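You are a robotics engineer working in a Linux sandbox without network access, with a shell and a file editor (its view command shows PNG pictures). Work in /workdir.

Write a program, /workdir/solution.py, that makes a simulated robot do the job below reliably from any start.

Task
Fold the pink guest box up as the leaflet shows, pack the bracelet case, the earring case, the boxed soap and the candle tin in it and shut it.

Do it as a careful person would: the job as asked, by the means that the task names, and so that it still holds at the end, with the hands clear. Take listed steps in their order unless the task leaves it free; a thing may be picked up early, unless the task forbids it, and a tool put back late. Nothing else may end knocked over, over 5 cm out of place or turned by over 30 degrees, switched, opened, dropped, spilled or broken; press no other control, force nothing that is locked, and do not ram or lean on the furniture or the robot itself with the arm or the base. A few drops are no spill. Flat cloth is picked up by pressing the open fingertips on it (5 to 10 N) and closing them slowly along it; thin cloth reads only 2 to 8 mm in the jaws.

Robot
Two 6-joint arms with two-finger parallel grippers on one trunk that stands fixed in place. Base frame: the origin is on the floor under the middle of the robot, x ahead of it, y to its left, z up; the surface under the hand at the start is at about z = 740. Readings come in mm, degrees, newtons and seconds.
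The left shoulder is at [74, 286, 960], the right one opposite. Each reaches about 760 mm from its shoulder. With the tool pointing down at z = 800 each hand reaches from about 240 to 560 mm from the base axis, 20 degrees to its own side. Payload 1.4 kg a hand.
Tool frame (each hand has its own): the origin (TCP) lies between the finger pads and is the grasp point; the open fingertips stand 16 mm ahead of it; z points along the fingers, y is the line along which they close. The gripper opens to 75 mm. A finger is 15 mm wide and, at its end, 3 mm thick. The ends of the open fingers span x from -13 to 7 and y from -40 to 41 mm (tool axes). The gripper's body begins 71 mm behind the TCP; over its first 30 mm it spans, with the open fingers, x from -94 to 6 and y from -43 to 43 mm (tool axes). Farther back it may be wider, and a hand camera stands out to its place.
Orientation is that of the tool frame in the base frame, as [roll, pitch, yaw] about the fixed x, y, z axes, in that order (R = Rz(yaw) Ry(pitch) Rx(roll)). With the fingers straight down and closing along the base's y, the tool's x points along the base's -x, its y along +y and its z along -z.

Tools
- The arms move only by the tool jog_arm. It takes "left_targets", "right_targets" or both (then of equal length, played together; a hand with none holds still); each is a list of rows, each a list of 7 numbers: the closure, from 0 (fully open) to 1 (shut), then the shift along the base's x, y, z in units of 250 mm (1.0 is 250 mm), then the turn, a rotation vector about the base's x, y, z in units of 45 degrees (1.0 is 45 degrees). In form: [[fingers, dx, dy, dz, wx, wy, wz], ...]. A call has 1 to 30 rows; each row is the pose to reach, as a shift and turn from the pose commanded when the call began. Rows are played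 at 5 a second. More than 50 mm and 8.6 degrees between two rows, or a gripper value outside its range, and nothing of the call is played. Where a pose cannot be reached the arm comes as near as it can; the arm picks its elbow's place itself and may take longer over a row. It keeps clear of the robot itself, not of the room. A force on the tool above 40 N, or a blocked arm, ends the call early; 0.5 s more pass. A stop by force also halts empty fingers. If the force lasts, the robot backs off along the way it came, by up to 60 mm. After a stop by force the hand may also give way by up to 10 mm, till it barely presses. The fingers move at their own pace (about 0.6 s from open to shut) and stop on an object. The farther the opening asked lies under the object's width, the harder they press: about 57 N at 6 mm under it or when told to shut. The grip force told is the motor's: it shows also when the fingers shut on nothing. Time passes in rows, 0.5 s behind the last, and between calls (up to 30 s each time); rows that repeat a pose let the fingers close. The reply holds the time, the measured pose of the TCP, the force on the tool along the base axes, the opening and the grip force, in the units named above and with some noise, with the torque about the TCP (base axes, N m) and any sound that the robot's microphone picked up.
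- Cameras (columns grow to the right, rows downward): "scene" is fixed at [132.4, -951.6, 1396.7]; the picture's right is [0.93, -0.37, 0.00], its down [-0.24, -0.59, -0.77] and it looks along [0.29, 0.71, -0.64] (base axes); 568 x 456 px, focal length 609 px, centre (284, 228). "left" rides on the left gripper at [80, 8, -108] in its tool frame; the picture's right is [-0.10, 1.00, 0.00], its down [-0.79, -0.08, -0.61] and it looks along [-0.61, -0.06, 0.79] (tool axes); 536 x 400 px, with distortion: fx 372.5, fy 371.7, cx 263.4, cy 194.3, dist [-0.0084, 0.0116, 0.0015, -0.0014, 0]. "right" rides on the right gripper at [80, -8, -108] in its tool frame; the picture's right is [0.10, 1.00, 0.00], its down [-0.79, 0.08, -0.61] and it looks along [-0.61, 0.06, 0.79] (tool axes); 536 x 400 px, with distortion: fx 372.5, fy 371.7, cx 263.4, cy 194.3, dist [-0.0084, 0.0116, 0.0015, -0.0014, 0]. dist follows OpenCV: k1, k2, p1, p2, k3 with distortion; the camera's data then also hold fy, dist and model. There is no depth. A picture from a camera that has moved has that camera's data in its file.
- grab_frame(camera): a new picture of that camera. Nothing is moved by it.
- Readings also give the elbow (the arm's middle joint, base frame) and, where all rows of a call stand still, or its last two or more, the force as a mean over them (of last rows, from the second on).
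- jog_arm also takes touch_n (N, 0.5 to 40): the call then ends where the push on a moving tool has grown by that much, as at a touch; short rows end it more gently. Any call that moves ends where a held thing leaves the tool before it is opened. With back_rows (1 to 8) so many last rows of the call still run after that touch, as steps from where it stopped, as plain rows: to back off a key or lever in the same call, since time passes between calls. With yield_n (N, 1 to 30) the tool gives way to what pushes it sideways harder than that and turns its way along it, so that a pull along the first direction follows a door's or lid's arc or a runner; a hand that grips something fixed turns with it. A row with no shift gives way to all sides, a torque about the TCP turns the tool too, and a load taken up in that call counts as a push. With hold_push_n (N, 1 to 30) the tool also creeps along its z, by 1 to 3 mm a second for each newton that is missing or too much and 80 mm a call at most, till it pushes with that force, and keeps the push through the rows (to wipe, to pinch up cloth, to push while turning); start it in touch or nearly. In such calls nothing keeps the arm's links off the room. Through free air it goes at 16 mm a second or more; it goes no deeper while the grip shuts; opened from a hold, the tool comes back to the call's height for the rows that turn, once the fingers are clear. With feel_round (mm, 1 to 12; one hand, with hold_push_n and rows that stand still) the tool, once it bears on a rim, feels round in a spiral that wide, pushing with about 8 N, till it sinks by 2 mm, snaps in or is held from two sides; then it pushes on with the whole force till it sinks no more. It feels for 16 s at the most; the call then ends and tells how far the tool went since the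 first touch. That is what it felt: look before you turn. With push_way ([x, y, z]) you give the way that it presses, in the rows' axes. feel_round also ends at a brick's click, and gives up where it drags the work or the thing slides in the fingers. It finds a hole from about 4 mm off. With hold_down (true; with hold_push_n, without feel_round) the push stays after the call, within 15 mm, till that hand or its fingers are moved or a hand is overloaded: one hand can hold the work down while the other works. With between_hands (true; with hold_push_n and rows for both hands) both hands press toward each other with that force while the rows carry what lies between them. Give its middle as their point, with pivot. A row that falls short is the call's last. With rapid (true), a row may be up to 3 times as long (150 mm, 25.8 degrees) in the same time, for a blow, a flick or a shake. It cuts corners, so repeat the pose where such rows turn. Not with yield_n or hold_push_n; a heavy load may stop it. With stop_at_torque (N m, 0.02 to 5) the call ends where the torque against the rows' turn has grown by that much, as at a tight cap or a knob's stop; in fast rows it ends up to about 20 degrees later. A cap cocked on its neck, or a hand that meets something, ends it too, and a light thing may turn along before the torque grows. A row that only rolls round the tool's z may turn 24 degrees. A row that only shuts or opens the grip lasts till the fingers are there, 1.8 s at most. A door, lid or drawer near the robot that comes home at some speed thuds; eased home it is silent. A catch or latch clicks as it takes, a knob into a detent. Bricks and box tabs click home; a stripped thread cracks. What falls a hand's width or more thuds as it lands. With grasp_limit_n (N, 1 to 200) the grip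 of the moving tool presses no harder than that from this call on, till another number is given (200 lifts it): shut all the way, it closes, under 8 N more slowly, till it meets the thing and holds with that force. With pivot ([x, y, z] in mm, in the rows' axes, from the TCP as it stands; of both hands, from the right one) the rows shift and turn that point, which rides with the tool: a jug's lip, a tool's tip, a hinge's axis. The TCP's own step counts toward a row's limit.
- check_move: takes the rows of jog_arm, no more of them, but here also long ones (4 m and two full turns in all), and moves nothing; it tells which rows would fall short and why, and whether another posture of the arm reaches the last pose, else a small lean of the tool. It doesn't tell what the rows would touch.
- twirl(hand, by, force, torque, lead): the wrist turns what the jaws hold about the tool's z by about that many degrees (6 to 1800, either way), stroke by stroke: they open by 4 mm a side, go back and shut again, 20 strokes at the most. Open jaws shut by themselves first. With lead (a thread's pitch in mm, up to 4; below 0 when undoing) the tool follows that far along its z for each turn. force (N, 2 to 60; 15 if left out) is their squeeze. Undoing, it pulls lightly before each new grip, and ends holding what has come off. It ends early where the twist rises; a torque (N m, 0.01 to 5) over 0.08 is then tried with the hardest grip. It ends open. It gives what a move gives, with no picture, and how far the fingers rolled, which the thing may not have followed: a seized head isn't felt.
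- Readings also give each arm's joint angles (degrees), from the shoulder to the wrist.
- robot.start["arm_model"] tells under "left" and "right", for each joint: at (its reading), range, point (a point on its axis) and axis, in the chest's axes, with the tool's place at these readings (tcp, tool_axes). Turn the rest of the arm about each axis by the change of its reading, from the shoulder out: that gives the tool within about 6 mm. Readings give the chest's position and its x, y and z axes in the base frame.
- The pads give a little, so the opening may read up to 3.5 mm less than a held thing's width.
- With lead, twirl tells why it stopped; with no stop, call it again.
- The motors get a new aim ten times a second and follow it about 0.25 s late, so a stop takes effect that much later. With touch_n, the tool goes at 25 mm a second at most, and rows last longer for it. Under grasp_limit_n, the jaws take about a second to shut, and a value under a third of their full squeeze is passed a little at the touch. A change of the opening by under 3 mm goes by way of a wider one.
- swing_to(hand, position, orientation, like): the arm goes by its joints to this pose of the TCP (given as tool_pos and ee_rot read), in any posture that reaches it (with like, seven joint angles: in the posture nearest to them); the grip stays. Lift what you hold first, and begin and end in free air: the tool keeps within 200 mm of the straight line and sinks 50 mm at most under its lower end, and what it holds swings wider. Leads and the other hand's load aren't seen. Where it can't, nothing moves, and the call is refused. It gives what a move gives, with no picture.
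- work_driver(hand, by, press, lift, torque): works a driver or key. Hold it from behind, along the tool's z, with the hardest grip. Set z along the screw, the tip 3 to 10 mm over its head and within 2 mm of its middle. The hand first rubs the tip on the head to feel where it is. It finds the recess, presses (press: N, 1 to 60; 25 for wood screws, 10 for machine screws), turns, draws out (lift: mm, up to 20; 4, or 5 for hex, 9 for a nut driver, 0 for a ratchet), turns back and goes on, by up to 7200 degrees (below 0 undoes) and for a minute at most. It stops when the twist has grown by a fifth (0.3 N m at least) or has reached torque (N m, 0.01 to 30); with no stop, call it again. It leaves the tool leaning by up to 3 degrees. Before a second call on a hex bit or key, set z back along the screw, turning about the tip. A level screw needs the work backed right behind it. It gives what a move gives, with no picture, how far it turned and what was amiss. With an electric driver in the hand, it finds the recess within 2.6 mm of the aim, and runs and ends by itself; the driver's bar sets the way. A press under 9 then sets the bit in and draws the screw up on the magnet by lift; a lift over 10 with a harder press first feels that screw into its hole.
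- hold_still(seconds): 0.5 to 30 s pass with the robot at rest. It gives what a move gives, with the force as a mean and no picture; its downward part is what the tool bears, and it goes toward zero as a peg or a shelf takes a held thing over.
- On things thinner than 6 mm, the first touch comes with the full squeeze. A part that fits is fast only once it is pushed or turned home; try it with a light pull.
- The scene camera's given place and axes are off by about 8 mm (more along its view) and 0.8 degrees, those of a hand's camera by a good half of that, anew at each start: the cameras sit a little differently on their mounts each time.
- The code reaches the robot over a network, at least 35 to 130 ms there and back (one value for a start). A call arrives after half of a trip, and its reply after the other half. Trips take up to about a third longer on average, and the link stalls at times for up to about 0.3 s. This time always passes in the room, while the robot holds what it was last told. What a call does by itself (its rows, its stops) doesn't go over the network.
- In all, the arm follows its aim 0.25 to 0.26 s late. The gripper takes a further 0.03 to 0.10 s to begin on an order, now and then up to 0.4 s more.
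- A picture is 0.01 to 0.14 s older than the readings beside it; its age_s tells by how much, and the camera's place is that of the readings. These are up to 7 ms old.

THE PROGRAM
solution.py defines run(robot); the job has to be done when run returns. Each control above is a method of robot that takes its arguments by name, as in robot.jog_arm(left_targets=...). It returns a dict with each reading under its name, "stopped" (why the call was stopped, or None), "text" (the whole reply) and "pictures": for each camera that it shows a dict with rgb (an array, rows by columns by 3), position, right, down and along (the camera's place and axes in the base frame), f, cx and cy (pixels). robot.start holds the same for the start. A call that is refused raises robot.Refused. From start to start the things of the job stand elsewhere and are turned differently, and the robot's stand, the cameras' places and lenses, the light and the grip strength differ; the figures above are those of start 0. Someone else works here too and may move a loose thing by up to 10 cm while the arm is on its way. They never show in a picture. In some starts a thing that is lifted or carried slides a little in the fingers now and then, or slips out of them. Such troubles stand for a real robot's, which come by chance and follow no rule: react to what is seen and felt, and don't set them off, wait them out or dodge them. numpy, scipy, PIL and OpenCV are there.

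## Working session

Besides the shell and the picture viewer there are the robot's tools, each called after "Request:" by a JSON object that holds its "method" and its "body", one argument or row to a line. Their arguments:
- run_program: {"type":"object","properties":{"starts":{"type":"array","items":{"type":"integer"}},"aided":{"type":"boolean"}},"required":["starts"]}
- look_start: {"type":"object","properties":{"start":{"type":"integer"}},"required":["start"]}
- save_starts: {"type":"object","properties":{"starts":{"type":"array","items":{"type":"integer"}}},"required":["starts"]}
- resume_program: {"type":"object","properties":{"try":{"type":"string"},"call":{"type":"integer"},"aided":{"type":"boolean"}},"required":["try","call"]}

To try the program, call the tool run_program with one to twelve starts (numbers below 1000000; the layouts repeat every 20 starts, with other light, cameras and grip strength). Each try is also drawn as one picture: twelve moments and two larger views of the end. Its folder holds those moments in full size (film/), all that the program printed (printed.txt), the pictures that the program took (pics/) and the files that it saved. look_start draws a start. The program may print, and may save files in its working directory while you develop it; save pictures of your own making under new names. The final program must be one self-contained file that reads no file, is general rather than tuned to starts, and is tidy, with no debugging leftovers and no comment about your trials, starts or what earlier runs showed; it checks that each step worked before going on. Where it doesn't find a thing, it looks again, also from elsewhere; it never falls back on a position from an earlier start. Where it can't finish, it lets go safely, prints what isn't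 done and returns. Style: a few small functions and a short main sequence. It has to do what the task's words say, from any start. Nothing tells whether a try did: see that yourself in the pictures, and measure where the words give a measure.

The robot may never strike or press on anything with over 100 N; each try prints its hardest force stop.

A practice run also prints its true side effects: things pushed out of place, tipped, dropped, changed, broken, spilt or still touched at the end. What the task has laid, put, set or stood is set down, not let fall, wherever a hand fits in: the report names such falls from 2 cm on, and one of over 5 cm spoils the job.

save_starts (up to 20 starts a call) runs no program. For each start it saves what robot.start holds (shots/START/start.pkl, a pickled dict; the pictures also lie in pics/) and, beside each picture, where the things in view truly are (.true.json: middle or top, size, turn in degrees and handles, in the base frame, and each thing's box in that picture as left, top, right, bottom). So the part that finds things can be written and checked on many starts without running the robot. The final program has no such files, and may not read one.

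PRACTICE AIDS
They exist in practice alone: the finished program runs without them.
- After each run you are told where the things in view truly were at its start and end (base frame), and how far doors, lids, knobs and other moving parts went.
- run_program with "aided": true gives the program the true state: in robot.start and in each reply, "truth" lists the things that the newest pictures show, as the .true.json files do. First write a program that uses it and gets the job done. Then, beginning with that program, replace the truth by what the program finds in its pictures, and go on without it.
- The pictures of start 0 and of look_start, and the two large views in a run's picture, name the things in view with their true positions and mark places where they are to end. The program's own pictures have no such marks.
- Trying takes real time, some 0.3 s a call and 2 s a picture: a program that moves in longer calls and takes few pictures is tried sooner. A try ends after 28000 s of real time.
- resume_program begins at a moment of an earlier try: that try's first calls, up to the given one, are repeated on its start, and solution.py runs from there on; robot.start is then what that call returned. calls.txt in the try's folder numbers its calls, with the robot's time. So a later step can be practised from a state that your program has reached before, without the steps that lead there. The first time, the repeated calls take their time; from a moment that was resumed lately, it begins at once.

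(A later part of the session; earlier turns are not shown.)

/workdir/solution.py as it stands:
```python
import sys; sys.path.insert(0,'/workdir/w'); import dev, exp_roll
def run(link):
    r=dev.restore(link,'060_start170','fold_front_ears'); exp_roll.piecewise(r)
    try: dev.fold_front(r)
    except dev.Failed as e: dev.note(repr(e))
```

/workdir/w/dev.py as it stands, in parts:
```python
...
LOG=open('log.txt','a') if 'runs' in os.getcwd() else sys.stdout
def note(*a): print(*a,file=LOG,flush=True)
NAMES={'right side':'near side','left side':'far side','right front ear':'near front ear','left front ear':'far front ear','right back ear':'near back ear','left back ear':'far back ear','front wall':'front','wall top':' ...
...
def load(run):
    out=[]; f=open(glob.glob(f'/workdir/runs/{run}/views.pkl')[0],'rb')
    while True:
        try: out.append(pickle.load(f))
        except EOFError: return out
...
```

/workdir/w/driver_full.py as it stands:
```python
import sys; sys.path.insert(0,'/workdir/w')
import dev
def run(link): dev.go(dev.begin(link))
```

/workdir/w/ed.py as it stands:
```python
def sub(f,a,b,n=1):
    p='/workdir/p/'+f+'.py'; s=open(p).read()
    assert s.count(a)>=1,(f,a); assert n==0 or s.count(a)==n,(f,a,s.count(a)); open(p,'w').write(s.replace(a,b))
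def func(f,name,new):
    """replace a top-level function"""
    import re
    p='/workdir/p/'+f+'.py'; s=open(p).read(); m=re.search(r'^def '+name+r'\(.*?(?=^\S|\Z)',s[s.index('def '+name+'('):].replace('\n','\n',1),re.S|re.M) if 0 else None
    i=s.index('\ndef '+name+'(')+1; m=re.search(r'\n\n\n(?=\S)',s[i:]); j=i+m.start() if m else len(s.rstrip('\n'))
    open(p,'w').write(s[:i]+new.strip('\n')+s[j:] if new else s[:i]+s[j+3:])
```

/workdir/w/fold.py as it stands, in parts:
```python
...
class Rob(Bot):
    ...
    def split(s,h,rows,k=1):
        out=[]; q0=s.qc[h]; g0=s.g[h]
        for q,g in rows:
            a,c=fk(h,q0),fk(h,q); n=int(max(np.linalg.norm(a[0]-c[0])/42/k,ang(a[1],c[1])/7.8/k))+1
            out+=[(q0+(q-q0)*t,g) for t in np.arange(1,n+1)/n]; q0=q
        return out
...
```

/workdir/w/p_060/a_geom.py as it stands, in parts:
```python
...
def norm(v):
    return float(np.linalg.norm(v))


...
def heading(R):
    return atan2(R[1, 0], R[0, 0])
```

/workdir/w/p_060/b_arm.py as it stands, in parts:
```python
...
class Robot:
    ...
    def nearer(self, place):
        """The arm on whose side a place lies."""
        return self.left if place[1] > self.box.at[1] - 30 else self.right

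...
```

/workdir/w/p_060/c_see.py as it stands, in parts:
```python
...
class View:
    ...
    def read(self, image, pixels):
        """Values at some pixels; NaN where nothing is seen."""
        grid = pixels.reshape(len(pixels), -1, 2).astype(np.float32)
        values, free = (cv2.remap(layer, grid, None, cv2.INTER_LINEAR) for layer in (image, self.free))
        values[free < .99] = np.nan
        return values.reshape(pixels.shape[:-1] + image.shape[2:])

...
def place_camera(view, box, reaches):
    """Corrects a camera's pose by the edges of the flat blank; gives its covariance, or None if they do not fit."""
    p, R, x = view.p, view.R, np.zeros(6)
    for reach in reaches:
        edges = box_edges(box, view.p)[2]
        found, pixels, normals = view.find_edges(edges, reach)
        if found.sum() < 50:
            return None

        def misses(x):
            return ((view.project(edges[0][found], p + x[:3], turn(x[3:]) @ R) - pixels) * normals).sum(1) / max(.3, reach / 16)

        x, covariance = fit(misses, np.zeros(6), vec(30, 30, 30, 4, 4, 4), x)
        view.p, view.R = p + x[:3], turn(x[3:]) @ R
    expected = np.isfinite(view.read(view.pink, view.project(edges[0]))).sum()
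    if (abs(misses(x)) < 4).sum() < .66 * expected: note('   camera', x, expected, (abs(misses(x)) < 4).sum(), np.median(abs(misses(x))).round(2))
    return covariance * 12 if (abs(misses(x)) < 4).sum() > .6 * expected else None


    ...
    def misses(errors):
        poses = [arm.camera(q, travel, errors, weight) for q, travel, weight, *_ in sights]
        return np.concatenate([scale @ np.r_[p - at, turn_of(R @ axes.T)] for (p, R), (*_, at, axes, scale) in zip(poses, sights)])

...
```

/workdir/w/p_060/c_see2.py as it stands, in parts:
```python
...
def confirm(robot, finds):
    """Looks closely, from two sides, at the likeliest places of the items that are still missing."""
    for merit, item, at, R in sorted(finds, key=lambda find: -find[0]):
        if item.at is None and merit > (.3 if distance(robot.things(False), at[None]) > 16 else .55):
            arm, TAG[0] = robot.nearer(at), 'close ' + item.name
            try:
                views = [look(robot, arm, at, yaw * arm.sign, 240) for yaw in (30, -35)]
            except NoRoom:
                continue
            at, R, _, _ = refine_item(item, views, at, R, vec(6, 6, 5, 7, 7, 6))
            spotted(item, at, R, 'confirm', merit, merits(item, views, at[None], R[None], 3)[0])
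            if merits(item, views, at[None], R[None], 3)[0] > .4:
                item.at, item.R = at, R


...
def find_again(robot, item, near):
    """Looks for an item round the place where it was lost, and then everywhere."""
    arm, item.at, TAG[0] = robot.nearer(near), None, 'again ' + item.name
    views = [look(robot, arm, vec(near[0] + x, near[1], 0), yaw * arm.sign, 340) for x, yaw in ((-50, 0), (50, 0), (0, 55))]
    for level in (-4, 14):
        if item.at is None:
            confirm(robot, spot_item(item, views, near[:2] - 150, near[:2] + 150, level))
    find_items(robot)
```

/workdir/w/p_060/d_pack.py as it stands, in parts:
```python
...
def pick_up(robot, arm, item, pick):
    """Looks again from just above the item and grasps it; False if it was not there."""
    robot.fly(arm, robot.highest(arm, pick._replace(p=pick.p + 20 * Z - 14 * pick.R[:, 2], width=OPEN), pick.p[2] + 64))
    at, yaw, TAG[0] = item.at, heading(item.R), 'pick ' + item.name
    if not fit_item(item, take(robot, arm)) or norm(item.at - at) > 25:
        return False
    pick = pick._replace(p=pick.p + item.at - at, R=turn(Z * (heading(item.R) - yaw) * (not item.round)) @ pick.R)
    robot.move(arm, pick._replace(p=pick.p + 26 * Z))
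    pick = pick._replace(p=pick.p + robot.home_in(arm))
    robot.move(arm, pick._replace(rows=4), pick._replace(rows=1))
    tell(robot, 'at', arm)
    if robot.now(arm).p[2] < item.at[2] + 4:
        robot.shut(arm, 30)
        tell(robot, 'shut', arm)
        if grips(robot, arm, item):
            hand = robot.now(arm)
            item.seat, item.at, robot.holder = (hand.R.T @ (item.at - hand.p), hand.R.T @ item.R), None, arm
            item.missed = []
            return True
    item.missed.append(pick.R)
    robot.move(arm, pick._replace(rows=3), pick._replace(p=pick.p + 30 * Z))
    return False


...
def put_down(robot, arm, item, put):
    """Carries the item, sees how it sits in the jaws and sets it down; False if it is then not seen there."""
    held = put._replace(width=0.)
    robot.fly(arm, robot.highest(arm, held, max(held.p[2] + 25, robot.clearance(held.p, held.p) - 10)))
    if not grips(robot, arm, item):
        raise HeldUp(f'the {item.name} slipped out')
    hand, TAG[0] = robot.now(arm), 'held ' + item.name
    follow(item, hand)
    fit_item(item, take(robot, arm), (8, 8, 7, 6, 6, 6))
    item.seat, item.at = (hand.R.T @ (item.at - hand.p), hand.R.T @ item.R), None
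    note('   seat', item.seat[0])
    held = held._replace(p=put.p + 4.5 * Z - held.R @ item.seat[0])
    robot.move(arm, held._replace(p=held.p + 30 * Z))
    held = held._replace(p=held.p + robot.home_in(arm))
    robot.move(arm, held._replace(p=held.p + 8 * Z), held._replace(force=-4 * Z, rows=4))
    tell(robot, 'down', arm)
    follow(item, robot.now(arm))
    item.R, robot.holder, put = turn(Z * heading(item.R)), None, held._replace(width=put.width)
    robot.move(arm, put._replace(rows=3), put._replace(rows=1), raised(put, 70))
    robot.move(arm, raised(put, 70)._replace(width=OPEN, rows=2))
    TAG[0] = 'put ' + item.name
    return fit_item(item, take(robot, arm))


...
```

```bash
cd /workdir; cat > w/moved.py <<'EOF'
"""items/box that jumped between views without being handled"""
import sys,os; os.chdir('/tmp/x'); sys.path.insert(0,'/workdir/w')
from dev import *
for d in sorted(sum((glob.glob(f'/workdir/runs/{r}_*') for r in sys.argv[1:]),[])):
    run=os.path.basename(d); last={}; handled=set(); out=[]
    try: views=load(run)
    except Exception as e: continue
    for e in views:
        for n in ('bracelet case','earring case','boxed soap','candle tin'):
            if n in e['fresh']:
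                c=vec(*e['truth'][n]['centre'])
                if n in last and norm(c-last[n])>8 and n not in handled and not(e['tag'].startswith(('held','put')) and n in e['tag']): out.append(f"{n[:4]}@{e['call']}:{(c-last[n]).round(0)}")
                last[n]=c; handled.discard(n)
            if e['tag'].startswith(('pick','held')) and n in e['tag']: handled.add(n)
    if out: print(run,' '.join(out)[:260])
EOF
python3 w/moved.py 060 | head -20; cat runs/060_start16*/log.txt runs/060_start17*/log.txt runs/058*/log.txt | grep -c "seat"; cat runs/060_start1*/log.txt runs/058*/log.txt | grep "seat" | awk '{gsub(/[\[\]]/," "); if ($2>5||$2<-5||$3>3||$3<-3||$4>1||$4<-8) print}'; grep -il "slip\|moved" runs/060_start1*/*.txt | head
```

```text
060_start165 cand@545:[0. 9. 0.]
060_start171 brac@524:[-14.  65.  -6.]
96
   seat  -4.2 -0.7  1.6 
   seat  -3.4 -0.3  4.9 
   seat  -10.1   7.4   5.6 
   seat  -1.7  0.1  3.3 
   seat  4.2 1.2 3.1 
   seat  -0.4  0.1  2.2 
   seat  -2.5  0.6  2.6 
   seat  -4.  -0.1  1.3 
   seat   5.5  3.1 -2.9 
   seat  -3.1  4.4  1.8 
   seat  -4.3 -0.7  1.5 
   seat  -11.1   1.8   1.  
   seat  -3.3  0.7  2.1 
   seat  -3.4  0.6  1.1 
   seat  -1.7  0.4  1.1 
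   seat  -0.7  0.5  1.6 
   seat  -5.6 -0.7  1.6 
   seat  -1.4  1.1  2.4 
   seat  -2.8  1.   1.8 
   seat  -2.1  0.   2.9 
```

```bash
cd /workdir; grep -n -B12 -A14 "seat \[-10.1\|seat \[-11.1" runs/060_start1*/log.txt runs/058*/log.txt | cut -d/ -f2- | sed 's/log.txt//' | cut -c5-150 | grep -v closing | head -60; echo; awk '/KEPT raise_lid/{p=1} p{print} /KEPT pack_all/{exit}' runs/060_start171/log.txt | cut -c1-140 | head -24
```

```text
start162/-149-room None -inf
start162/-150-    fit boxed so [238. 235.  -3.] 0.67 0.99 err [ 0.5 -3.  -1.7] -0 tilt 1/0
start162/-151-   home [-0.8 -2.5  0. ] [ 0.9 -0.1  0.5]
start162/-152-448 at [-59.  -7.] 5   | l [241. 236.   1.] off [3. 3. 9.] w 74 g 0 f [-6.  1.  2.]
start162/-153-    confirm boxed so [240. 238.  -2.] 0.60 0.63 err [ 2.2  0.8 -1.5] 0 tilt 1/0
start162/-154-room None -inf
start162/-155-room left 3.41
start162/-156-    fit boxed so [238. 238.  -2.] 0.74 0.92 err [ 0.7  1.1 -1.2] -0 tilt 0/0
start162/-157-   home [ 0.  -2.1  0. ] [0.5 0.1 0.1]
start162/-158-464 at [-59.  -7.] 5   | l [239. 239.  -2.] off [0. 3. 4.] w 75 g 0 f [-3.  1.  0.]
start162/-159-465 shut [-59.  -7.] 5   | l [240. 239.  -4.] off [1. 3. 3.] w 64 g 28 f [-0. -1. -0.]
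start162/-160-    fit boxed so [-93. 228.  61.] 0.63 0.80 err [  6.3 -12.9   2.1] -4 tilt 8/1
start162/:161:   seat [-10.1   7.4   5.6]
start162/-162-   home [0. 0. 0.] [-0.6  0.7 -2.2]
start162/-163-469 down [-59.  -7.] 5   | l [-108.  252.    7.] off [-0.  1.  2.] w 64 g 28 f [-0. -0.  5.]
start162/-164-    fit boxed so [-108.  252.    8.] 0.78 0.99 err [-1.  -1.4  0.4] -1 tilt 0/0
start162/-165-    fit boxed so [-107.  254.    9.] 0.74 1.22 err [0.2 0.4 0.6] 0 tilt 1/0
start162/-166-   home [-0.8  2.5  0. ] [ 0.6 -0.1 -1.9]
start162/-167-477 at [-59.  -7.] 5   | l [-106.  255.    8.] off [ 1. -1.  4.] w 74 g 0 f [ 0. -1.  1.]
start162/-168-478 shut [-59.  -7.] 5   | l [-107.  255.    6.] off [ 0. -1.  2.] w 64 g 27 f [-1. -2. -0.]
start162/-169-    fit boxed so [-57.  48.  81.] 0.53 0.82 err [ 0.8  0.9 -1.3] 1 tilt 10/1
start162/-170-   seat [ 2.1  0.9 -0.3]
start162/-171-   home [-1.6 -3.9  0. ] [ 0.2 -0.  -2. ]
start162/-172-483 down [-59.  -7.] 5   | l [-63.  43.  10.] off [-2.  6. -2.] w 64 g 27 f [ 6. -4.  3.]
start162/-173-    fit boxed so [-64.  43.  11.] 0.71 1.22 err [ 0.1 -0.5  0.5] -0 tilt 3/0
start162/-174-    fit candle t [  37. -521.    5.] 0.81 1.12 err [3.6 0.5 0.2] 0 tilt 11/11
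start162/-175-   home [0.4 2.4 0. ] [ 0.4 -0.3 -1.2]

start171/-190-517 rest [100. 153.] -0  L=-1 | r [ 18. -35. 123.] off [-1.  1.  0.] w 30 g 0 f [ 1.  0. -0.]
start171/-191-522 see [ 97. 155.] 0.1 q0.86 err [-2.6  1.7] 0.2 B=22/25 L=1/-1 own 0.86/0.76
start171/-192-KEPT raise_lid 522 1148.2 cpu 244
start171/-193-room None -inf
start171/-194-    fit bracelet [-42. 432.   5.] 0.39 0.98 err [ 40.9 -62.    5.7] 4 tilt 17/0
start171/-195-    confirm bracelet [-83. 497.   0.] 0.59 0.54 err [0.6 2.4 1. ] -0 tilt 1/0
start171/-196-room None -inf
start171/-197-    fit bracelet [-82. 498.  -0.] 0.74 0.68 err [1.2 3.2 0.9] 1 tilt 5/0
start171/-198-   home [-1.8  2.1  0. ] [ 0.4 -0.5 -0.2]
start171/-199-539 at [100. 153.] -0  B=25 | l [-84. 498.   3.] off [ 0. -2.  8.] w 63 g 0 f [ 1. -0.  5.]
start171/-200-540 shut [100. 153.] -0   | l [-82. 498.   0.] off [ 2. -2.  5.] w 39 g 29 f [1. 1. 4.]
start171/-201-    fit bracelet [ 73. 323.  73.] 0.58 0.65 err [6.3 2.3 0.8] 0 tilt 5/20
start171/:202:   seat [-11.1   1.8   1. ]
start171/-203-   home [-2.  -2.7  0. ] [ 0.7 -0.1  1.1]
start171/-204-546 down [100. 153.] -0   | l [ 55. 318.  25.] off [ 6.  2. 11.] w 38 g 29 f [ 5. -0.  8.]
start171/-205-    fit bracelet [ 62. 320.  10.] 0.68 1.12 err [0.7 2.5 2.2] 1 tilt 5/0
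start171/-206-    fit bracelet [ 61. 320.  11.] 0.71 0.80 err [-0.5  2.6  2.9] 1 tilt 5/0
start171/-207-   home [-2.2 -0.5  0. ] [ 0.5  0.7 -2.1]
start171/-208-554 at [100. 153.] -0   | l [ 61. 319.   8.] off [ 3. -1.  2.] w 64 g 0 f [1. 0. 0.]
start171/-209-555 shut [100. 153.] -0   | l [ 59. 319.   7.] off [ 1. -1.  0.] w 39 g 27 f [ 2. -0.  1.]
start171/-210-    fit bracelet [103. 158.  80.] 0.57 0.71 err [0.1 0.9 1.1] -0 tilt 8/1
start171/-211-   seat [-3.2  1.1 -2. ]
start171/-212-   home [-2.6 -1.   0. ] [0.  0.4 0.3]
start171/-213-562 down [100. 153.] -0   | l [ 93. 159.   9.] off [ 2.  4. -0.] w 39 g 27 f [-1.  0.  6.]
start171/-214-    fit bracelet [ 95. 158.  12.] 0.76 0.75 err [1.1 0.  1. ] -0 tilt 2/0
start171/-215-    fit earring  [116. 481.   1.] 0.75 1.23 err [ 1.5  2.1 -0. ] 0 tilt 1/0
start171/-216-   home [0.5 0.4 0. ] [ 0.4 -0.9 -1.1]

KEPT raise_lid 522 1148.2 cpu 244
room None -inf
    fit bracelet [-42. 432.   5.] 0.39 0.98 err [ 40.9 -62.    5.7] 4 tilt 17/0
    confirm bracelet [-83. 497.   0.] 0.59 0.54 err [0.6 2.4 1. ] -0 tilt 1/0
room None -inf
    fit bracelet [-82. 498.  -0.] 0.74 0.68 err [1.2 3.2 0.9] 1 tilt 5/0
   home [-1.8  2.1  0. ] [ 0.4 -0.5 -0.2]
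539 at [100. 153.] -0  B=25 | l [-84. 498.   3.] off [ 0. -2.  8.] w 63 g 0 f [ 1. -0.  5.]
540 shut [100. 153.] -0   | l [-82. 498.   0.] off [ 2. -2.  5.] w 39 g 29 f [1. 1. 4.]
    fit bracelet [ 73. 323.  73.] 0.58 0.65 err [6.3 2.3 0.8] 0 tilt 5/20
   seat [-11.1   1.8   1. ]
   home [-2.  -2.7  0. ] [ 0.7 -0.1  1.1]
546 down [100. 153.] -0   | l [ 55. 318.  25.] off [ 6.  2. 11.] w 38 g 29 f [ 5. -0.  8.]
    fit bracelet [ 62. 320.  10.] 0.68 1.12 err [0.7 2.5 2.2] 1 tilt 5/0
    fit bracelet [ 61. 320.  11.] 0.71 0.80 err [-0.5  2.6  2.9] 1 tilt 5/0
   home [-2.2 -0.5  0. ] [ 0.5  0.7 -2.1]
554 at [100. 153.] -0   | l [ 61. 319.   8.] off [ 3. -1.  2.] w 64 g 0 f [1. 0. 0.]
555 shut [100. 153.] -0   | l [ 59. 319.   7.] off [ 1. -1.  0.] w 39 g 27 f [ 2. -0.  1.]
    fit bracelet [103. 158.  80.] 0.57 0.71 err [0.1 0.9 1.1] -0 tilt 8/1
   seat [-3.2  1.1 -2. ]
   home [-2.6 -1.   0. ] [0.  0.4 0.3]
562 down [100. 153.] -0   | l [ 93. 159.   9.] off [ 2.  4. -0.] w 39 g 27 f [-1.  0.  6.]
    fit bracelet [ 95. 158.  12.] 0.76 0.75 err [1.1 0.  1. ] -0 tilt 2/0
    fit earring  [116. 481.   1.] 0.75 1.23 err [ 1.5  2.1 -0. ] 0 tilt 1/0
```

```bash
cd /workdir; cat > /tmp/e2.py <<'EOF'
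import sys; sys.path.insert(0,'/workdir/w')
from ed import *
sub('c_see2',"            arm, TAG[0] = robot.nearer(at), 'close ' + item.name\n","            arm = robot.nearer(at)\n            TAG[0] = 'close ' + item.name\n")
sub('c_see2',"    arm, item.at, TAG[0] = robot.nearer(near), None, 'again ' + item.name\n","    arm, item.at = robot.nearer(near), None\n    TAG[0] = 'again ' + item.name\n")
sub('d_pack',"    at, yaw, TAG[0] = item.at, heading(item.R), 'pick ' + item.name\n","    at, yaw = item.at, heading(item.R)\n    TAG[0] = 'pick ' + item.name\n")
sub('d_pack',"    hand, TAG[0] = robot.now(arm), 'held ' + item.name\n","    hand = robot.now(arm)\n    TAG[0] = 'held ' + item.name\n")
sub('c_see',"    if (abs(misses(x)) < 4).sum() < .66 * expected: note('   camera', x, expected, (abs(misses(x)) < 4).sum(), np.median(abs(misses(x))).round(2))\n",
 "    note(*('   camera', x, expected, (abs(misses(x)) < 4).sum(), np.median(abs(misses(x))).round(2)) * int((abs(misses(x)) < 4).sum() < .66 * expected))\n")
EOF
python3 /tmp/e2.py; sed -i 's/^def note(\*a): print(\*a,file=LOG,flush=True)/def note(*a): a and print(*a,file=LOG,flush=True)/' w/dev.py
cat > w/build.py <<'EOF'
"""concatenates p/ into one file without the development hooks: build.py OUT"""
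import sys,glob,re,ast,builtins
parts=[open(f).read().strip('\n') for f in sorted(glob.glob('/workdir/p/*.py'))]
lines=[l for l in '\n\n\n'.join(parts).split('\n') if not re.match(r'\s*((note|tell|roomy|tried|snap|keep|record|seen|spotted|set_true_base)\(|TAG\[0\] =)',l)]
src='\n'.join(lines)+'\n'; tree=ast.parse(src); open(sys.argv[1],'w').write(src)
stored={n.id for n in ast.walk(tree) if isinstance(n,ast.Name) and isinstance(n.ctx,ast.Store)}|{n.name for n in ast.walk(tree) if isinstance(n,(ast.FunctionDef,ast.ClassDef,ast.ExceptHandler))}|{n.arg for n in ast.walk(tree) if isinstance(n,ast.arg)}|{(a.asname or a.name) for n in ast.walk(tree) if isinstance(n,(ast.Import,ast.ImportFrom)) for a in n.names}
loaded={n.id for n in ast.walk(tree) if isinstance(n,ast.Name) and isinstance(n.ctx,ast.Load)}; attrs={n.attr for n in ast.walk(tree) if isinstance(n,ast.Attribute) and isinstance(n.ctx,ast.Load)}
print(len(lines),'lines; undefined',loaded-stored-set(dir(builtins)),'; unused',stored-loaded-attrs-{'_','run','__init__',None},'; long',[i+1 for i,l in enumerate(lines) if len(l)>132])
for f in ast.walk(tree):
    if isinstance(f,ast.FunctionDef):
        s={n.id for n in ast.walk(f) if isinstance(n,ast.Name) and isinstance(n.ctx,ast.Store)}|{a.arg for a in f.args.args}; l={n.id for n in ast.walk(f) if isinstance(n,ast.Name) and isinstance(n.ctx,ast.Load)}
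        if s-l-{'_','self'}: print('  unused in',f.name,s-l-{'_','self'})
EOF
python3 w/build.py w/final.py; cp w/driver_full.py solution.py
```

```text
1836 lines; undefined set() ; unused set() ; long [1552]
```

Request:
{"method": "run_program", "body": {
  "starts": [172,173,174,175,176,177,178,179,180,183,184,186],
  "aided": true
}}

```text
start 172: the program ran to its end; ended at 1206 s after 500 calls; force stops 0; side effects: none; picture: runs/062_start172/film.png
truly, at the start (base frame, mm): pink guest box middle [493.0, -57.0, 750.0], turned 179.0 degrees; bracelet case middle [379.0, 294.0, 760.0], turned -4.0 degrees; pink guest box inside top [493.0, -58.0, 752.0], turned 179.0 degrees; earring case middle [471.0, 206.0, 762.0], turned -119.0 degrees; boxed soap middle [572.0, 376.0, 757.0], turned -115.0 degrees; candle tin middle [606.0, -427.0, 762.0], turned -88.0 degrees; pink guest box right front ear middle [381.0, 62.0, 750.0], turned to -0.0 degrees (shut 90.0, open 0.0); pink guest box inner wall middle [495.0, 121.0, 750.0], turned to 0.0 degrees (shut 90.0, open 0.0); pink guest box wall top middle [495.0, 91.0, 750.0], turned to -0.0 degrees (shut 90.0, open 0.0); pink guest box front wall middle [494.0, 62.0, 750.0], turned to -0.0 degrees (shut 90.0, open 0.0); pink guest box right lid wing middle [388.0, -290.0, 750.0], turned to 0.0 degrees (shut 90.0, open 0.0); pink guest box right side middle [380.0, -55.0, 750.0], turned to -0.0 degrees (shut 90.0, open 0.0); pink guest box lid flap middle [489.0, -396.0, 750.0], turned to 0.0 degrees (shut 90.0, open 0.0); pink guest box left front ear middle [607.0, 60.0, 750.0], turned to -0.0 degrees (shut 90.0, open 0.0); pink guest box lid middle [490.0, -288.0, 750.0], turned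 to 0.0 degrees (shut 90.0, open 0.0); packing board middle [493.0, -78.0, 744.0], turned -91.0 degrees
truly, at the end (base frame, mm): pink guest box middle [419.0, -12.0, 750.0], turned 179.0 degrees; pink guest box wall top middle [420.0, 76.0, 804.0], turned to 89.5 degrees (shut 90.0, open 0.0); pink guest box front wall middle [420.0, 80.0, 777.0], turned to 89.5 degrees (shut 90.0, open 0.0); pink guest box back wall middle [417.0, -104.0, 777.0], turned to 89.4 degrees (shut 90.0, open 0.0); pink guest box inner wall middle [420.0, 73.0, 777.0], turned to 89.7 degrees (shut 90.0, open 0.0); pink guest box lid flap middle [420.0, 69.0, 775.0], turned to 87.2 degrees (shut 90.0, open 0.0); packing board middle [493.0, -78.0, 744.0], turned -91.0 degrees; pink guest box lid middle [419.0, -18.0, 800.0], turned to 92.8 degrees (shut 90.0, open 0.0); pink guest box right side middle [332.0, -11.0, 777.0], turned to 89.5 degrees (shut 90.0, open 0.0); pink guest box right lid wing middle [337.0, -14.0, 779.0], turned to 90.5 degrees (shut 90.0, open 0.0); pink guest box left side middle [505.0, -14.0, 777.0], turned to 89.5 degrees (shut 90.0, open 0.0)
truly, parts that move: pink guest box right front ear turns from 90 (shut) to 0 (open) degrees: -0 at the start, -27.9 to 149.8 on the way, 89.6 at the end; pink guest box inner wall turns from 90 (shut) to 0 (open) degrees: 0 at the start, 0 to 108.8 on the way, 89.7 at the end; pink guest box wall top turns from 90 (shut) to 0 (open) degrees: -0 at the start, -0 to 97.3 on the way, 89.5 at the end; pink guest box front wall turns from 90 (shut) to 0 (open) degrees: -0 at the start, -0.2 to 90 on the way, 89.5 at the end; pink guest box right lid wing turns from 90 (shut) to 0 (open) degrees: 0 at the start, 0 to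 162 on the way, 90.5 at the end; pink guest box right side turns from 90 (shut) to 0 (open) degrees: -0 at the start, -0 to 148.5 on the way, 89.5 at the end; pink guest box lid flap turns from 90 (shut) to 0 (open) degrees: 0 at the start, 0 to 119.6 on the way, 87.2 at the end; pink guest box left front ear turns from 90 (shut) to 0 (open) degrees: -0 at the start, -30.7 to 149.9 on the way, 89.6 at the end

start 173: the program ran to its end; ended at 1146 s after 501 calls; force stops 1, the hardest at 40 N; side effects: none; picture: runs/062_start173/film.png
truly, at the start (base frame, mm): pink guest box middle [398.0, -78.0, 750.0], turned 180.0 degrees; bracelet case middle [375.0, 212.0, 760.0], turned 105.0 degrees; pink guest box inside top [398.0, -80.0, 752.0], turned 180.0 degrees; earring case middle [251.0, 156.0, 762.0], turned -141.0 degrees; boxed soap middle [488.0, 259.0, 760.0], turned 160.0 degrees; candle tin middle [533.0, -512.0, 762.0], turned 7.0 degrees; pink guest box right back ear middle [285.0, -196.0, 750.0], turned to 0.0 degrees (shut 90.0, open 0.0); pink guest box right front ear middle [285.0, 39.0, 750.0], turned to -0.0 degrees (shut 90.0, open 0.0); pink guest box right side middle [285.0, -78.0, 750.0], turned to 0.0 degrees (shut 90.0, open 0.0); pink guest box back wall middle [398.0, -197.0, 750.0], turned to -0.0 degrees (shut 90.0, open 0.0); pink guest box inner wall middle [398.0, 99.0, 750.0], turned to 0.0 degrees (shut 90.0, open 0.0); pink guest box wall top middle [398.0, 70.0, 750.0], turned to -0.0 degrees (shut 90.0, open 0.0); packing board middle [398.0, -100.0, 744.0], turned -90.0 degrees; pink guest box right lid wing middle [295.0, -313.0, 750.0], turned to 0.0 degrees (shut 90.0, open 0.0); pink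 guest box front wall middle [398.0, 40.0, 750.0], turned to -0.0 degrees (shut 90.0, open 0.0); pink guest box lid middle [398.0, -310.0, 750.0], turned to 0.0 degrees (shut 90.0, open 0.0)
truly, at the end (base frame, mm): pink guest box middle [396.0, -30.0, 750.0], turned 177.0 degrees; pink guest box wall top middle [401.0, 59.0, 804.0], turned to 89.6 degrees (shut 90.0, open 0.0); pink guest box front wall middle [401.0, 62.0, 777.0], turned to 89.5 degrees (shut 90.0, open 0.0); pink guest box back wall middle [392.0, -121.0, 777.0], turned to 89.4 degrees (shut 90.0, open 0.0); pink guest box inner wall middle [400.0, 55.0, 777.0], turned to 89.7 degrees (shut 90.0, open 0.0); pink guest box lid flap middle [400.0, 51.0, 775.0], turned to 87.3 degrees (shut 90.0, open 0.0); packing board middle [398.0, -100.0, 744.0], turned -90.0 degrees; pink guest box lid middle [396.0, -35.0, 800.0], turned to 92.8 degrees (shut 90.0, open 0.0); pink guest box right side middle [310.0, -26.0, 777.0], turned to 89.7 degrees (shut 90.0, open 0.0); pink guest box right lid wing middle [314.0, -29.0, 779.0], turned to 90.5 degrees (shut 90.0, open 0.0); pink guest box left side middle [483.0, -34.0, 777.0], turned to 89.5 degrees (shut 90.0, open 0.0); pink polishing cloth middle [641.0, -584.0, 779.0]; guest box leaflet middle [720.0, -21.0, 873.0], turned -99.0 degrees
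truly, parts that move: pink guest box right back ear turns from 90 (shut) to 0 (open) degrees: 0 at the start, -73 to 157 on the way, 90.4 at the end; pink guest box right front ear turns from 90 (shut) to 0 (open) degrees: -0 at the start, -73 to 150.4 on the way, 89.6 at the end; pink guest box right side turns from 90 (shut) to 0 (open) degrees: 0 at the start, 0 to 159.4 on the way, 89.7 at the end; pink guest box back wall turns from 90 (shut) to 0 (open) degrees: -0 at the start, -0.3 to 90.5 on the way, 89.4 at the end; pink guest box inner wall turns from 90 (shut) to 0 (open) degrees: 0 at the start, -0.1 to 105.3 on the way, 89.7 at the end; pink guest box wall top turns from 90 (shut) to 0 (open) degrees: -0 at the start, -0 to 97.3 on the way, 89.6 at the end; pink guest box right lid wing turns from 90 (shut) to 0 (open) degrees: 0 at the start, 0 to 161.8 on the way, 90.5 at the end; pink guest box front wall turns from 90 (shut) to 0 (open) degrees: -0 at the start, -0.3 to 90.4 on the way, 89.5 at the end

start 174: the program ran to its end; ended at 1233 s after 529 calls; force stops 1, the hardest at 40 N; side effects: none; picture: runs/062_start174/film.png
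truly, at the start (base frame, mm): pink guest box middle [447.0, -57.0, 750.0], turned -179.0 degrees; bracelet case middle [373.0, 331.0, 760.0], turned -122.0 degrees; pink guest box inside top [447.0, -58.0, 752.0], turned -179.0 degrees; earring case middle [299.0, 186.0, 762.0], turned 18.0 degrees; boxed soap middle [603.0, 283.0, 759.0], turned 55.0 degrees; candle tin middle [575.0, -502.0, 762.0], turned -162.0 degrees; pink guest box right front ear middle [333.0, 60.0, 750.0], turned to -0.0 degrees (shut 90.0, open 0.0); pink guest box inner wall middle [445.0, 121.0, 750.0], turned to 0.0 degrees (shut 90.0, open 0.0); pink guest box wall top middle [446.0, 91.0, 750.0], turned to -0.0 degrees (shut 90.0, open 0.0); pink guest box front wall middle [446.0, 62.0, 750.0], turned to -0.0 degrees (shut 90.0, open 0.0); pink guest box right lid wing middle [347.0, -293.0, 750.0], turned to 0.0 degrees (shut 90.0, open 0.0); pink guest box lid flap middle [451.0, -396.0, 750.0], turned to 0.0 degrees (shut 90.0, open 0.0); pink guest box right side middle [334.0, -58.0, 750.0], turned to -0.0 degrees (shut 90.0, open 0.0); pink guest box lid middle [450.0, -288.0, 750.0], turned to 0.0 degrees (shut 90.0, open 0.0); packing board middle [447.0, -78.0, 744.0], turned -89.0 degrees; pink guest box left front ear middle [559.0, 62.0, 750.0], turned to -0.0 degrees (shut 90.0, open 0.0)
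truly, at the end (base frame, mm): pink guest box middle [416.0, -19.0, 750.0], turned -179.0 degrees; pink guest box wall top middle [415.0, 69.0, 804.0], turned to 88.5 degrees (shut 90.0, open 0.0); pink guest box right back ear middle [360.0, -108.0, 777.0], turned to 89.5 degrees (shut 90.0, open 0.0); pink guest box front wall middle [415.0, 73.0, 777.0], turned to 89.5 degrees (shut 90.0, open 0.0); pink guest box inner wall middle [415.0, 66.0, 778.0], turned to 90.7 degrees (shut 90.0, open 0.0); pink guest box back wall middle [417.0, -111.0, 777.0], turned to 88.9 degrees (shut 90.0, open 0.0); packing board middle [447.0, -78.0, 744.0], turned -89.0 degrees; pink guest box lid middle [416.0, -25.0, 800.0], turned to 93.3 degrees (shut 90.0, open 0.0); pink guest box right lid wing middle [334.0, -23.0, 779.0], turned to 90.0 degrees (shut 90.0, open 0.0); pink guest box right side middle [329.0, -20.0, 777.0], turned to 89.5 degrees (shut 90.0, open 0.0); pink guest box left side middle [503.0, -18.0, 777.0], turned to 90.0 degrees (shut 90.0, open 0.0)
truly, parts that move: pink guest box right front ear turns from 90 (shut) to 0 (open) degrees: -0 at the start, -73.7 to 150.3 on the way, 89.6 at the end; pink guest box inner wall turns from 90 (shut) to 0 (open) degrees: 0 at the start, 0 to 109.6 on the way, 90.7 at the end; pink guest box wall top turns from 90 (shut) to 0 (open) degrees: -0 at the start, -0 to 97.4 on the way, 88.5 at the end; pink guest box front wall turns from 90 (shut) to 0 (open) degrees: -0 at the start, -0.4 to 90 on the way, 89.5 at the end; pink guest box right lid wing turns from 90 (shut) to 0 (open) degrees: 0 at the start, 0 to 161.1 on the way, 90 at the end; pink guest box lid flap turns from 90 (shut) to 0 (open) degrees: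 0 at the start, 0 to 121.8 on the way, 86.7 at the end; pink guest box right side turns from 90 (shut) to 0 (open) degrees: -0 at the start, -0 to 159.6 on the way, 89.5 at the end; pink guest box lid turns from 90 (shut) to 0 (open) degrees: 0 at the start, -1.2 to 93.3 on the way, 93.3 at the end

start 175: the program ran to its end; ended at 1117 s after 480 calls; force stops 0; side effects: none; picture: runs/062_start175/film.png
truly, at the start (base frame, mm): pink guest box middle [493.0, 45.0, 750.0], turned 179.0 degrees; bracelet case middle [540.0, 465.0, 760.0], turned 106.0 degrees; pink guest box inside top [493.0, 43.0, 752.0], turned 179.0 degrees; earring case middle [379.0, 353.0, 762.0], turned -33.0 degrees; boxed soap middle [681.0, 280.0, 756.0], turned -60.0 degrees; candle tin middle [617.0, -389.0, 762.0], turned 11.0 degrees; pink guest box right back ear middle [378.0, -70.0, 750.0], turned to 0.0 degrees (shut 90.0, open 0.0); pink guest box right side middle [380.0, 48.0, 750.0], turned to -0.0 degrees (shut 90.0, open 0.0); pink guest box right lid wing middle [385.0, -187.0, 750.0], turned to 0.0 degrees (shut 90.0, open 0.0); pink guest box back wall middle [491.0, -73.0, 750.0], turned to -0.0 degrees (shut 90.0, open 0.0); pink guest box right front ear middle [383.0, 165.0, 750.0], turned to -0.0 degrees (shut 90.0, open 0.0); packing board middle [493.0, 23.0, 744.0], turned -91.0 degrees; pink guest box lid middle [488.0, -186.0, 750.0], turned to 0.0 degrees (shut 90.0, open 0.0); pink guest box inner wall middle [497.0, 223.0, 750.0], turned to 0.0 degrees (shut 90.0, open 0.0); pink guest box wall top middle [496.0, 193.0, 750.0], turned to 0.0 degrees (shut 90.0, open 0.0); pink guest box front wall middle [496.0, 163.0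, 750.0], turned to -0.0 degrees (shut 90.0, open 0.0)
truly, at the end (base frame, mm): pink guest box middle [425.0, 50.0, 750.0], turned 179.0 degrees; pink guest box inside top [425.0, 48.0, 752.0], turned 179.0 degrees; pink guest box wall top middle [426.0, 138.0, 804.0], turned to 89.2 degrees (shut 90.0, open 0.0); pink guest box right back ear middle [366.0, -37.0, 777.0], turned to 90.3 degrees (shut 90.0, open 0.0); pink guest box back wall middle [423.0, -43.0, 777.0], turned to 87.8 degrees (shut 90.0, open 0.0); pink guest box front wall middle [426.0, 142.0, 777.0], turned to 89.5 degrees (shut 90.0, open 0.0); pink guest box inner wall middle [426.0, 135.0, 777.0], turned to 90.0 degrees (shut 90.0, open 0.0); pink guest box lid flap middle [426.0, 130.0, 777.0], turned to 86.0 degrees (shut 90.0, open 0.0); pink guest box lid middle [425.0, 43.0, 801.0], turned to 93.8 degrees (shut 90.0, open 0.0); pink guest box right lid wing middle [343.0, 47.0, 780.0], turned to 90.2 degrees (shut 90.0, open 0.0); pink guest box right side middle [338.0, 51.0, 777.0], turned to 90.0 degrees (shut 90.0, open 0.0); packing board middle [493.0, 24.0, 744.0], turned -91.0 degrees; pink guest box left lid wing middle [504.0, 44.0, 780.0], turned to 96.7 degrees (shut 90.0, open 0.0); pink guest box left side middle [511.0, 48.0, 777.0], turned to 89.6 degrees (shut 90.0, open 0.0)
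truly, parts that move: pink guest box right back ear turns from 90 (shut) to 0 (open) degrees: 0 at the start, -68.8 to 157.1 on the way, 90.3 at the end; pink guest box right side turns from 90 (shut) to 0 (open) degrees: -0 at the start, -0 to 158 on the way, 90 at the end; pink guest box right lid wing turns from 90 (shut) to 0 (open) degrees: 0 at the start, 0 to 160.2 on the way, 90.2 at the end; pink guest box back wall turns from 90 (shut) to 0 (open) degrees: -0 at the start, -0.2 to 90.5 on the way, 87.8 at the end; pink guest box right front ear turns from 90 (shut) to 0 (open) degrees: -0 at the start, -64.2 to 150 on the way, 89.6 at the end; pink guest box lid turns from 90 (shut) to 0 (open) degrees: 0 at the start, -1.4 to 93.8 on the way, 93.8 at the end; pink guest box inner wall turns from 90 (shut) to 0 (open) degrees: 0 at the start, -0.1 to 109.5 on the way, 90 at the end; pink guest box wall top turns from 90 (shut) to 0 (open) degrees: 0 at the start, 0 to 97.1 on the way, 89.2 at the end

start 176: the program ran to its end; ended at 1516 s after 741 calls; force stops 2, the hardest at 40 N; side effects: gb candle was dropped, not set down; candle tin was let fall 7 cm into its place; picture: runs/062_start176/film.png
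truly, at the start (base frame, mm): pink guest box middle [448.0, 21.0, 750.0], turned -179.0 degrees; bracelet case middle [404.0, 388.0, 760.0], turned 33.0 degrees; pink guest box inside top [448.0, 19.0, 752.0], turned -179.0 degrees; earring case middle [282.0, 221.0, 760.0], turned -76.0 degrees; boxed soap middle [580.0, 329.0, 760.0], turned 24.0 degrees; candle tin middle [439.0, -479.0, 753.0], turned 104.0 degrees; pink guest box right back ear middle [336.0, -98.0, 750.0], turned to 0.0 degrees (shut 90.0, open 0.0); pink guest box right side middle [335.0, 20.0, 750.0], turned to -0.0 degrees (shut 90.0, open 0.0); pink guest box right lid wing middle [348.0, -215.0, 750.0], turned to 0.0 degrees (shut 90.0, open 0.0); pink guest box back wall middle [449.0, -97.0, 750.0], turned to -0.0 degrees (shut 90.0, open 0.0); packing board middle [448.0, -1.0, 744.0], turned -89.0 degrees; pink guest box right front ear middle [334.0, 137.0, 750.0], turned to -0.0 degrees (shut 90.0, open 0.0); pink guest box lid middle [451.0, -210.0, 750.0], turned to 0.0 degrees (shut 90.0, open 0.0); pink guest box front wall middle [447.0, 139.0, 750.0], turned to -0.0 degrees (shut 90.0, open 0.0); pink guest box wall top middle [446.0, 169.0, 750.0], turned to 0.0 degrees (shut 90.0, open 0.0); pink guest box left back ear middle [562.0, -95.0, 750.0], turned to 0.0 degrees (shut 90.0, open 0.0)
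truly, at the end (base frame, mm): pink guest box middle [397.0, 28.0, 750.0], turned -180.0 degrees; bracelet case middle [399.0, 22.0, 763.0], turned -1.0 degrees; pink guest box inside top [397.0, 27.0, 752.0], turned -180.0 degrees; earring case middle [357.0, -21.0, 765.0], turned 179.0 degrees; boxed soap middle [396.0, 72.0, 763.0], turned 180.0 degrees; candle tin middle [344.0, -335.0, 775.0], turned 158.0 degrees; pink guest box lid flap middle [399.0, -268.0, 867.0], turned to 68.1 degrees (shut 90.0, open 0.0); pink guest box wall top middle [396.0, 117.0, 804.0], turned to 88.4 degrees (shut 90.0, open 0.0); pink guest box lid middle [398.0, -190.0, 809.0], turned to -1.3 degrees (shut 90.0, open 0.0); pink guest box right lid wing middle [316.0, -185.0, 829.0], turned to 90.0 degrees (shut 90.0, open 0.0); pink guest box left lid wing middle [477.0, -184.0, 829.0], turned to 98.8 degrees (shut 90.0, open 0.0); pink guest box inner wall middle [396.0, 113.0, 778.0], turned to 90.8 degrees (shut 90.0, open 0.0); pink guest box right side middle [310.0, 28.0, 777.0], turned to 89.6 degrees (shut 90.0, open 0.0); pink guest box left side middle [483.0, 29.0, 777.0], turned to 89.9 degrees (shut 90.0, open 0.0); pink guest box back wall middle [398.0, -87.0, 762.0], turned to 25.6 degrees (shut 90.0, open 0.0); pink polishing cloth middle [691.0, -484.0, 779.0]
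truly, parts that move: pink guest box right back ear turns from 90 (shut) to 0 (open) degrees: 0 at the start, -74.6 to 157.4 on the way, 89.5 at the end; pink guest box right side turns from 90 (shut) to 0 (open) degrees: -0 at the start, -0 to 159.9 on the way, 89.6 at the end; pink guest box right lid wing turns from 90 (shut) to 0 (open) degrees: 0 at the start, 0 to 161.8 on the way, 90 at the end; pink guest box back wall turns from 90 (shut) to 0 (open) degrees: -0 at the start, -0.5 to 25.6 on the way, 25.6 at the end; pink guest box right front ear turns from 90 (shut) to 0 (open) degrees: -0 at the start, -74.7 to 150 on the way, 89.6 at the end; pink guest box lid turns from 90 (shut) to 0 (open) degrees: 0 at the start, -1.3 to 2.1 on the way, -1.3 at the end; pink guest box front wall turns from 90 (shut) to 0 (open) degrees: -0 at the start, -0.3 to 90.4 on the way, 89.5 at the end; pink guest box wall top turns from 90 (shut) to 0 (open) degrees: 0 at the start, 0 to 97.1 on the way, 88.4 at the end

start 177: the program ran to its end; ended at 1108 s after 460 calls; force stops 1, the hardest at 40 N; side effects: none; picture: runs/062_start177/film.png
truly, at the start (base frame, mm): pink guest box middle [348.0, -28.0, 750.0], turned 180.0 degrees; bracelet case middle [478.0, 340.0, 760.0], turned 69.0 degrees; pink guest box inside top [348.0, -30.0, 752.0], turned 180.0 degrees; earring case middle [278.0, 437.0, 753.0], turned -94.0 degrees; candle tin middle [366.0, -557.0, 753.0], turned 57.0 degrees; pink guest box back wall middle [348.0, -147.0, 750.0], turned to -0.0 degrees (shut 90.0, open 0.0); pink guest box inner wall middle [348.0, 149.0, 750.0], turned to 0.0 degrees (shut 90.0, open 0.0); packing board middle [348.0, -50.0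, 744.0], turned -90.0 degrees; pink guest box wall top middle [348.0, 120.0, 750.0], turned to -0.0 degrees (shut 90.0, open 0.0); pink guest box front wall middle [348.0, 90.0, 750.0], turned to -0.0 degrees (shut 90.0, open 0.0); pink guest box left back ear middle [461.0, -146.0, 750.0], turned to 0.0 degrees (shut 90.0, open 0.0); pink guest box lid middle [348.0, -260.0, 750.0], turned to 0.0 degrees (shut 90.0, open 0.0); pink guest box left side middle [461.0, -28.0, 750.0], turned to 0.0 degrees (shut 90.0, open 0.0); pink guest box right lid wing middle [245.0, -263.0, 750.0], turned to 0.0 degrees (shut 90.0, open 0.0); pink guest box left front ear middle [461.0, 89.0, 750.0], turned to -0.0 degrees (shut 90.0, open 0.0); pink guest box left lid wing middle [451.0, -263.0, 750.0], turned to 0.0 degrees (shut 90.0, open 0.0)
truly, at the end (base frame, mm): pink guest box middle [386.0, -24.0, 750.0], turned 180.0 degrees; pink guest box wall top middle [386.0, 64.0, 804.0], turned to 88.1 degrees (shut 90.0, open 0.0); pink guest box right back ear middle [328.0, -112.0, 777.0], turned to 89.5 degrees (shut 90.0, open 0.0); pink guest box front wall middle [386.0, 68.0, 777.0], turned to 89.5 degrees (shut 90.0, open 0.0); pink guest box back wall middle [385.0, -116.0, 777.0], turned to 88.5 degrees (shut 90.0, open 0.0); pink guest box inner wall middle [386.0, 61.0, 778.0], turned to 91.2 degrees (shut 90.0, open 0.0); pink guest box lid flap middle [386.0, 56.0, 775.0], turned to 86.3 degrees (shut 90.0, open 0.0); pink guest box lid middle [386.0, -31.0, 800.0], turned to 93.7 degrees (shut 90.0, open 0.0); packing board middle [348.0, -50.0, 744.0], turned -90.0 degrees; pink guest box right lid wing middle [304.0, -28.0, 779.0], turned to 90.5 degrees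 (shut 90.0, open 0.0); pink guest box right side middle [299.0, -24.0, 777.0], turned to 89.6 degrees (shut 90.0, open 0.0); pink guest box left side middle [472.0, -24.0, 777.0], turned to 89.9 degrees (shut 90.0, open 0.0); pink polishing cloth middle [591.0, -534.0, 779.0]; guest box leaflet middle [669.0, -56.0, 873.0], turned -103.0 degrees; watch board middle [513.0, -408.0, 526.0], turned -90.0 degrees
truly, parts that move: pink guest box back wall turns from 90 (shut) to 0 (open) degrees: -0 at the start, -0.3 to 90.5 on the way, 88.5 at the end; pink guest box inner wall turns from 90 (shut) to 0 (open) degrees: 0 at the start, -0.1 to 109.9 on the way, 91.2 at the end; pink guest box wall top turns from 90 (shut) to 0 (open) degrees: -0 at the start, -0 to 97.1 on the way, 88.1 at the end; pink guest box front wall turns from 90 (shut) to 0 (open) degrees: -0 at the start, -0.3 to 90.4 on the way, 89.5 at the end; pink guest box left back ear turns from 90 (shut) to 0 (open) degrees: 0 at the start, -72.3 to 157.1 on the way, 90.1 at the end; pink guest box lid turns from 90 (shut) to 0 (open) degrees: 0 at the start, -1.3 to 93.7 on the way, 93.7 at the end; pink guest box left side turns from 90 (shut) to 0 (open) degrees: 0 at the start, 0 to 159.2 on the way, 89.9 at the end; pink guest box right lid wing turns from 90 (shut) to 0 (open) degrees: 0 at the start, 0 to 157.8 on the way, 90.5 at the end

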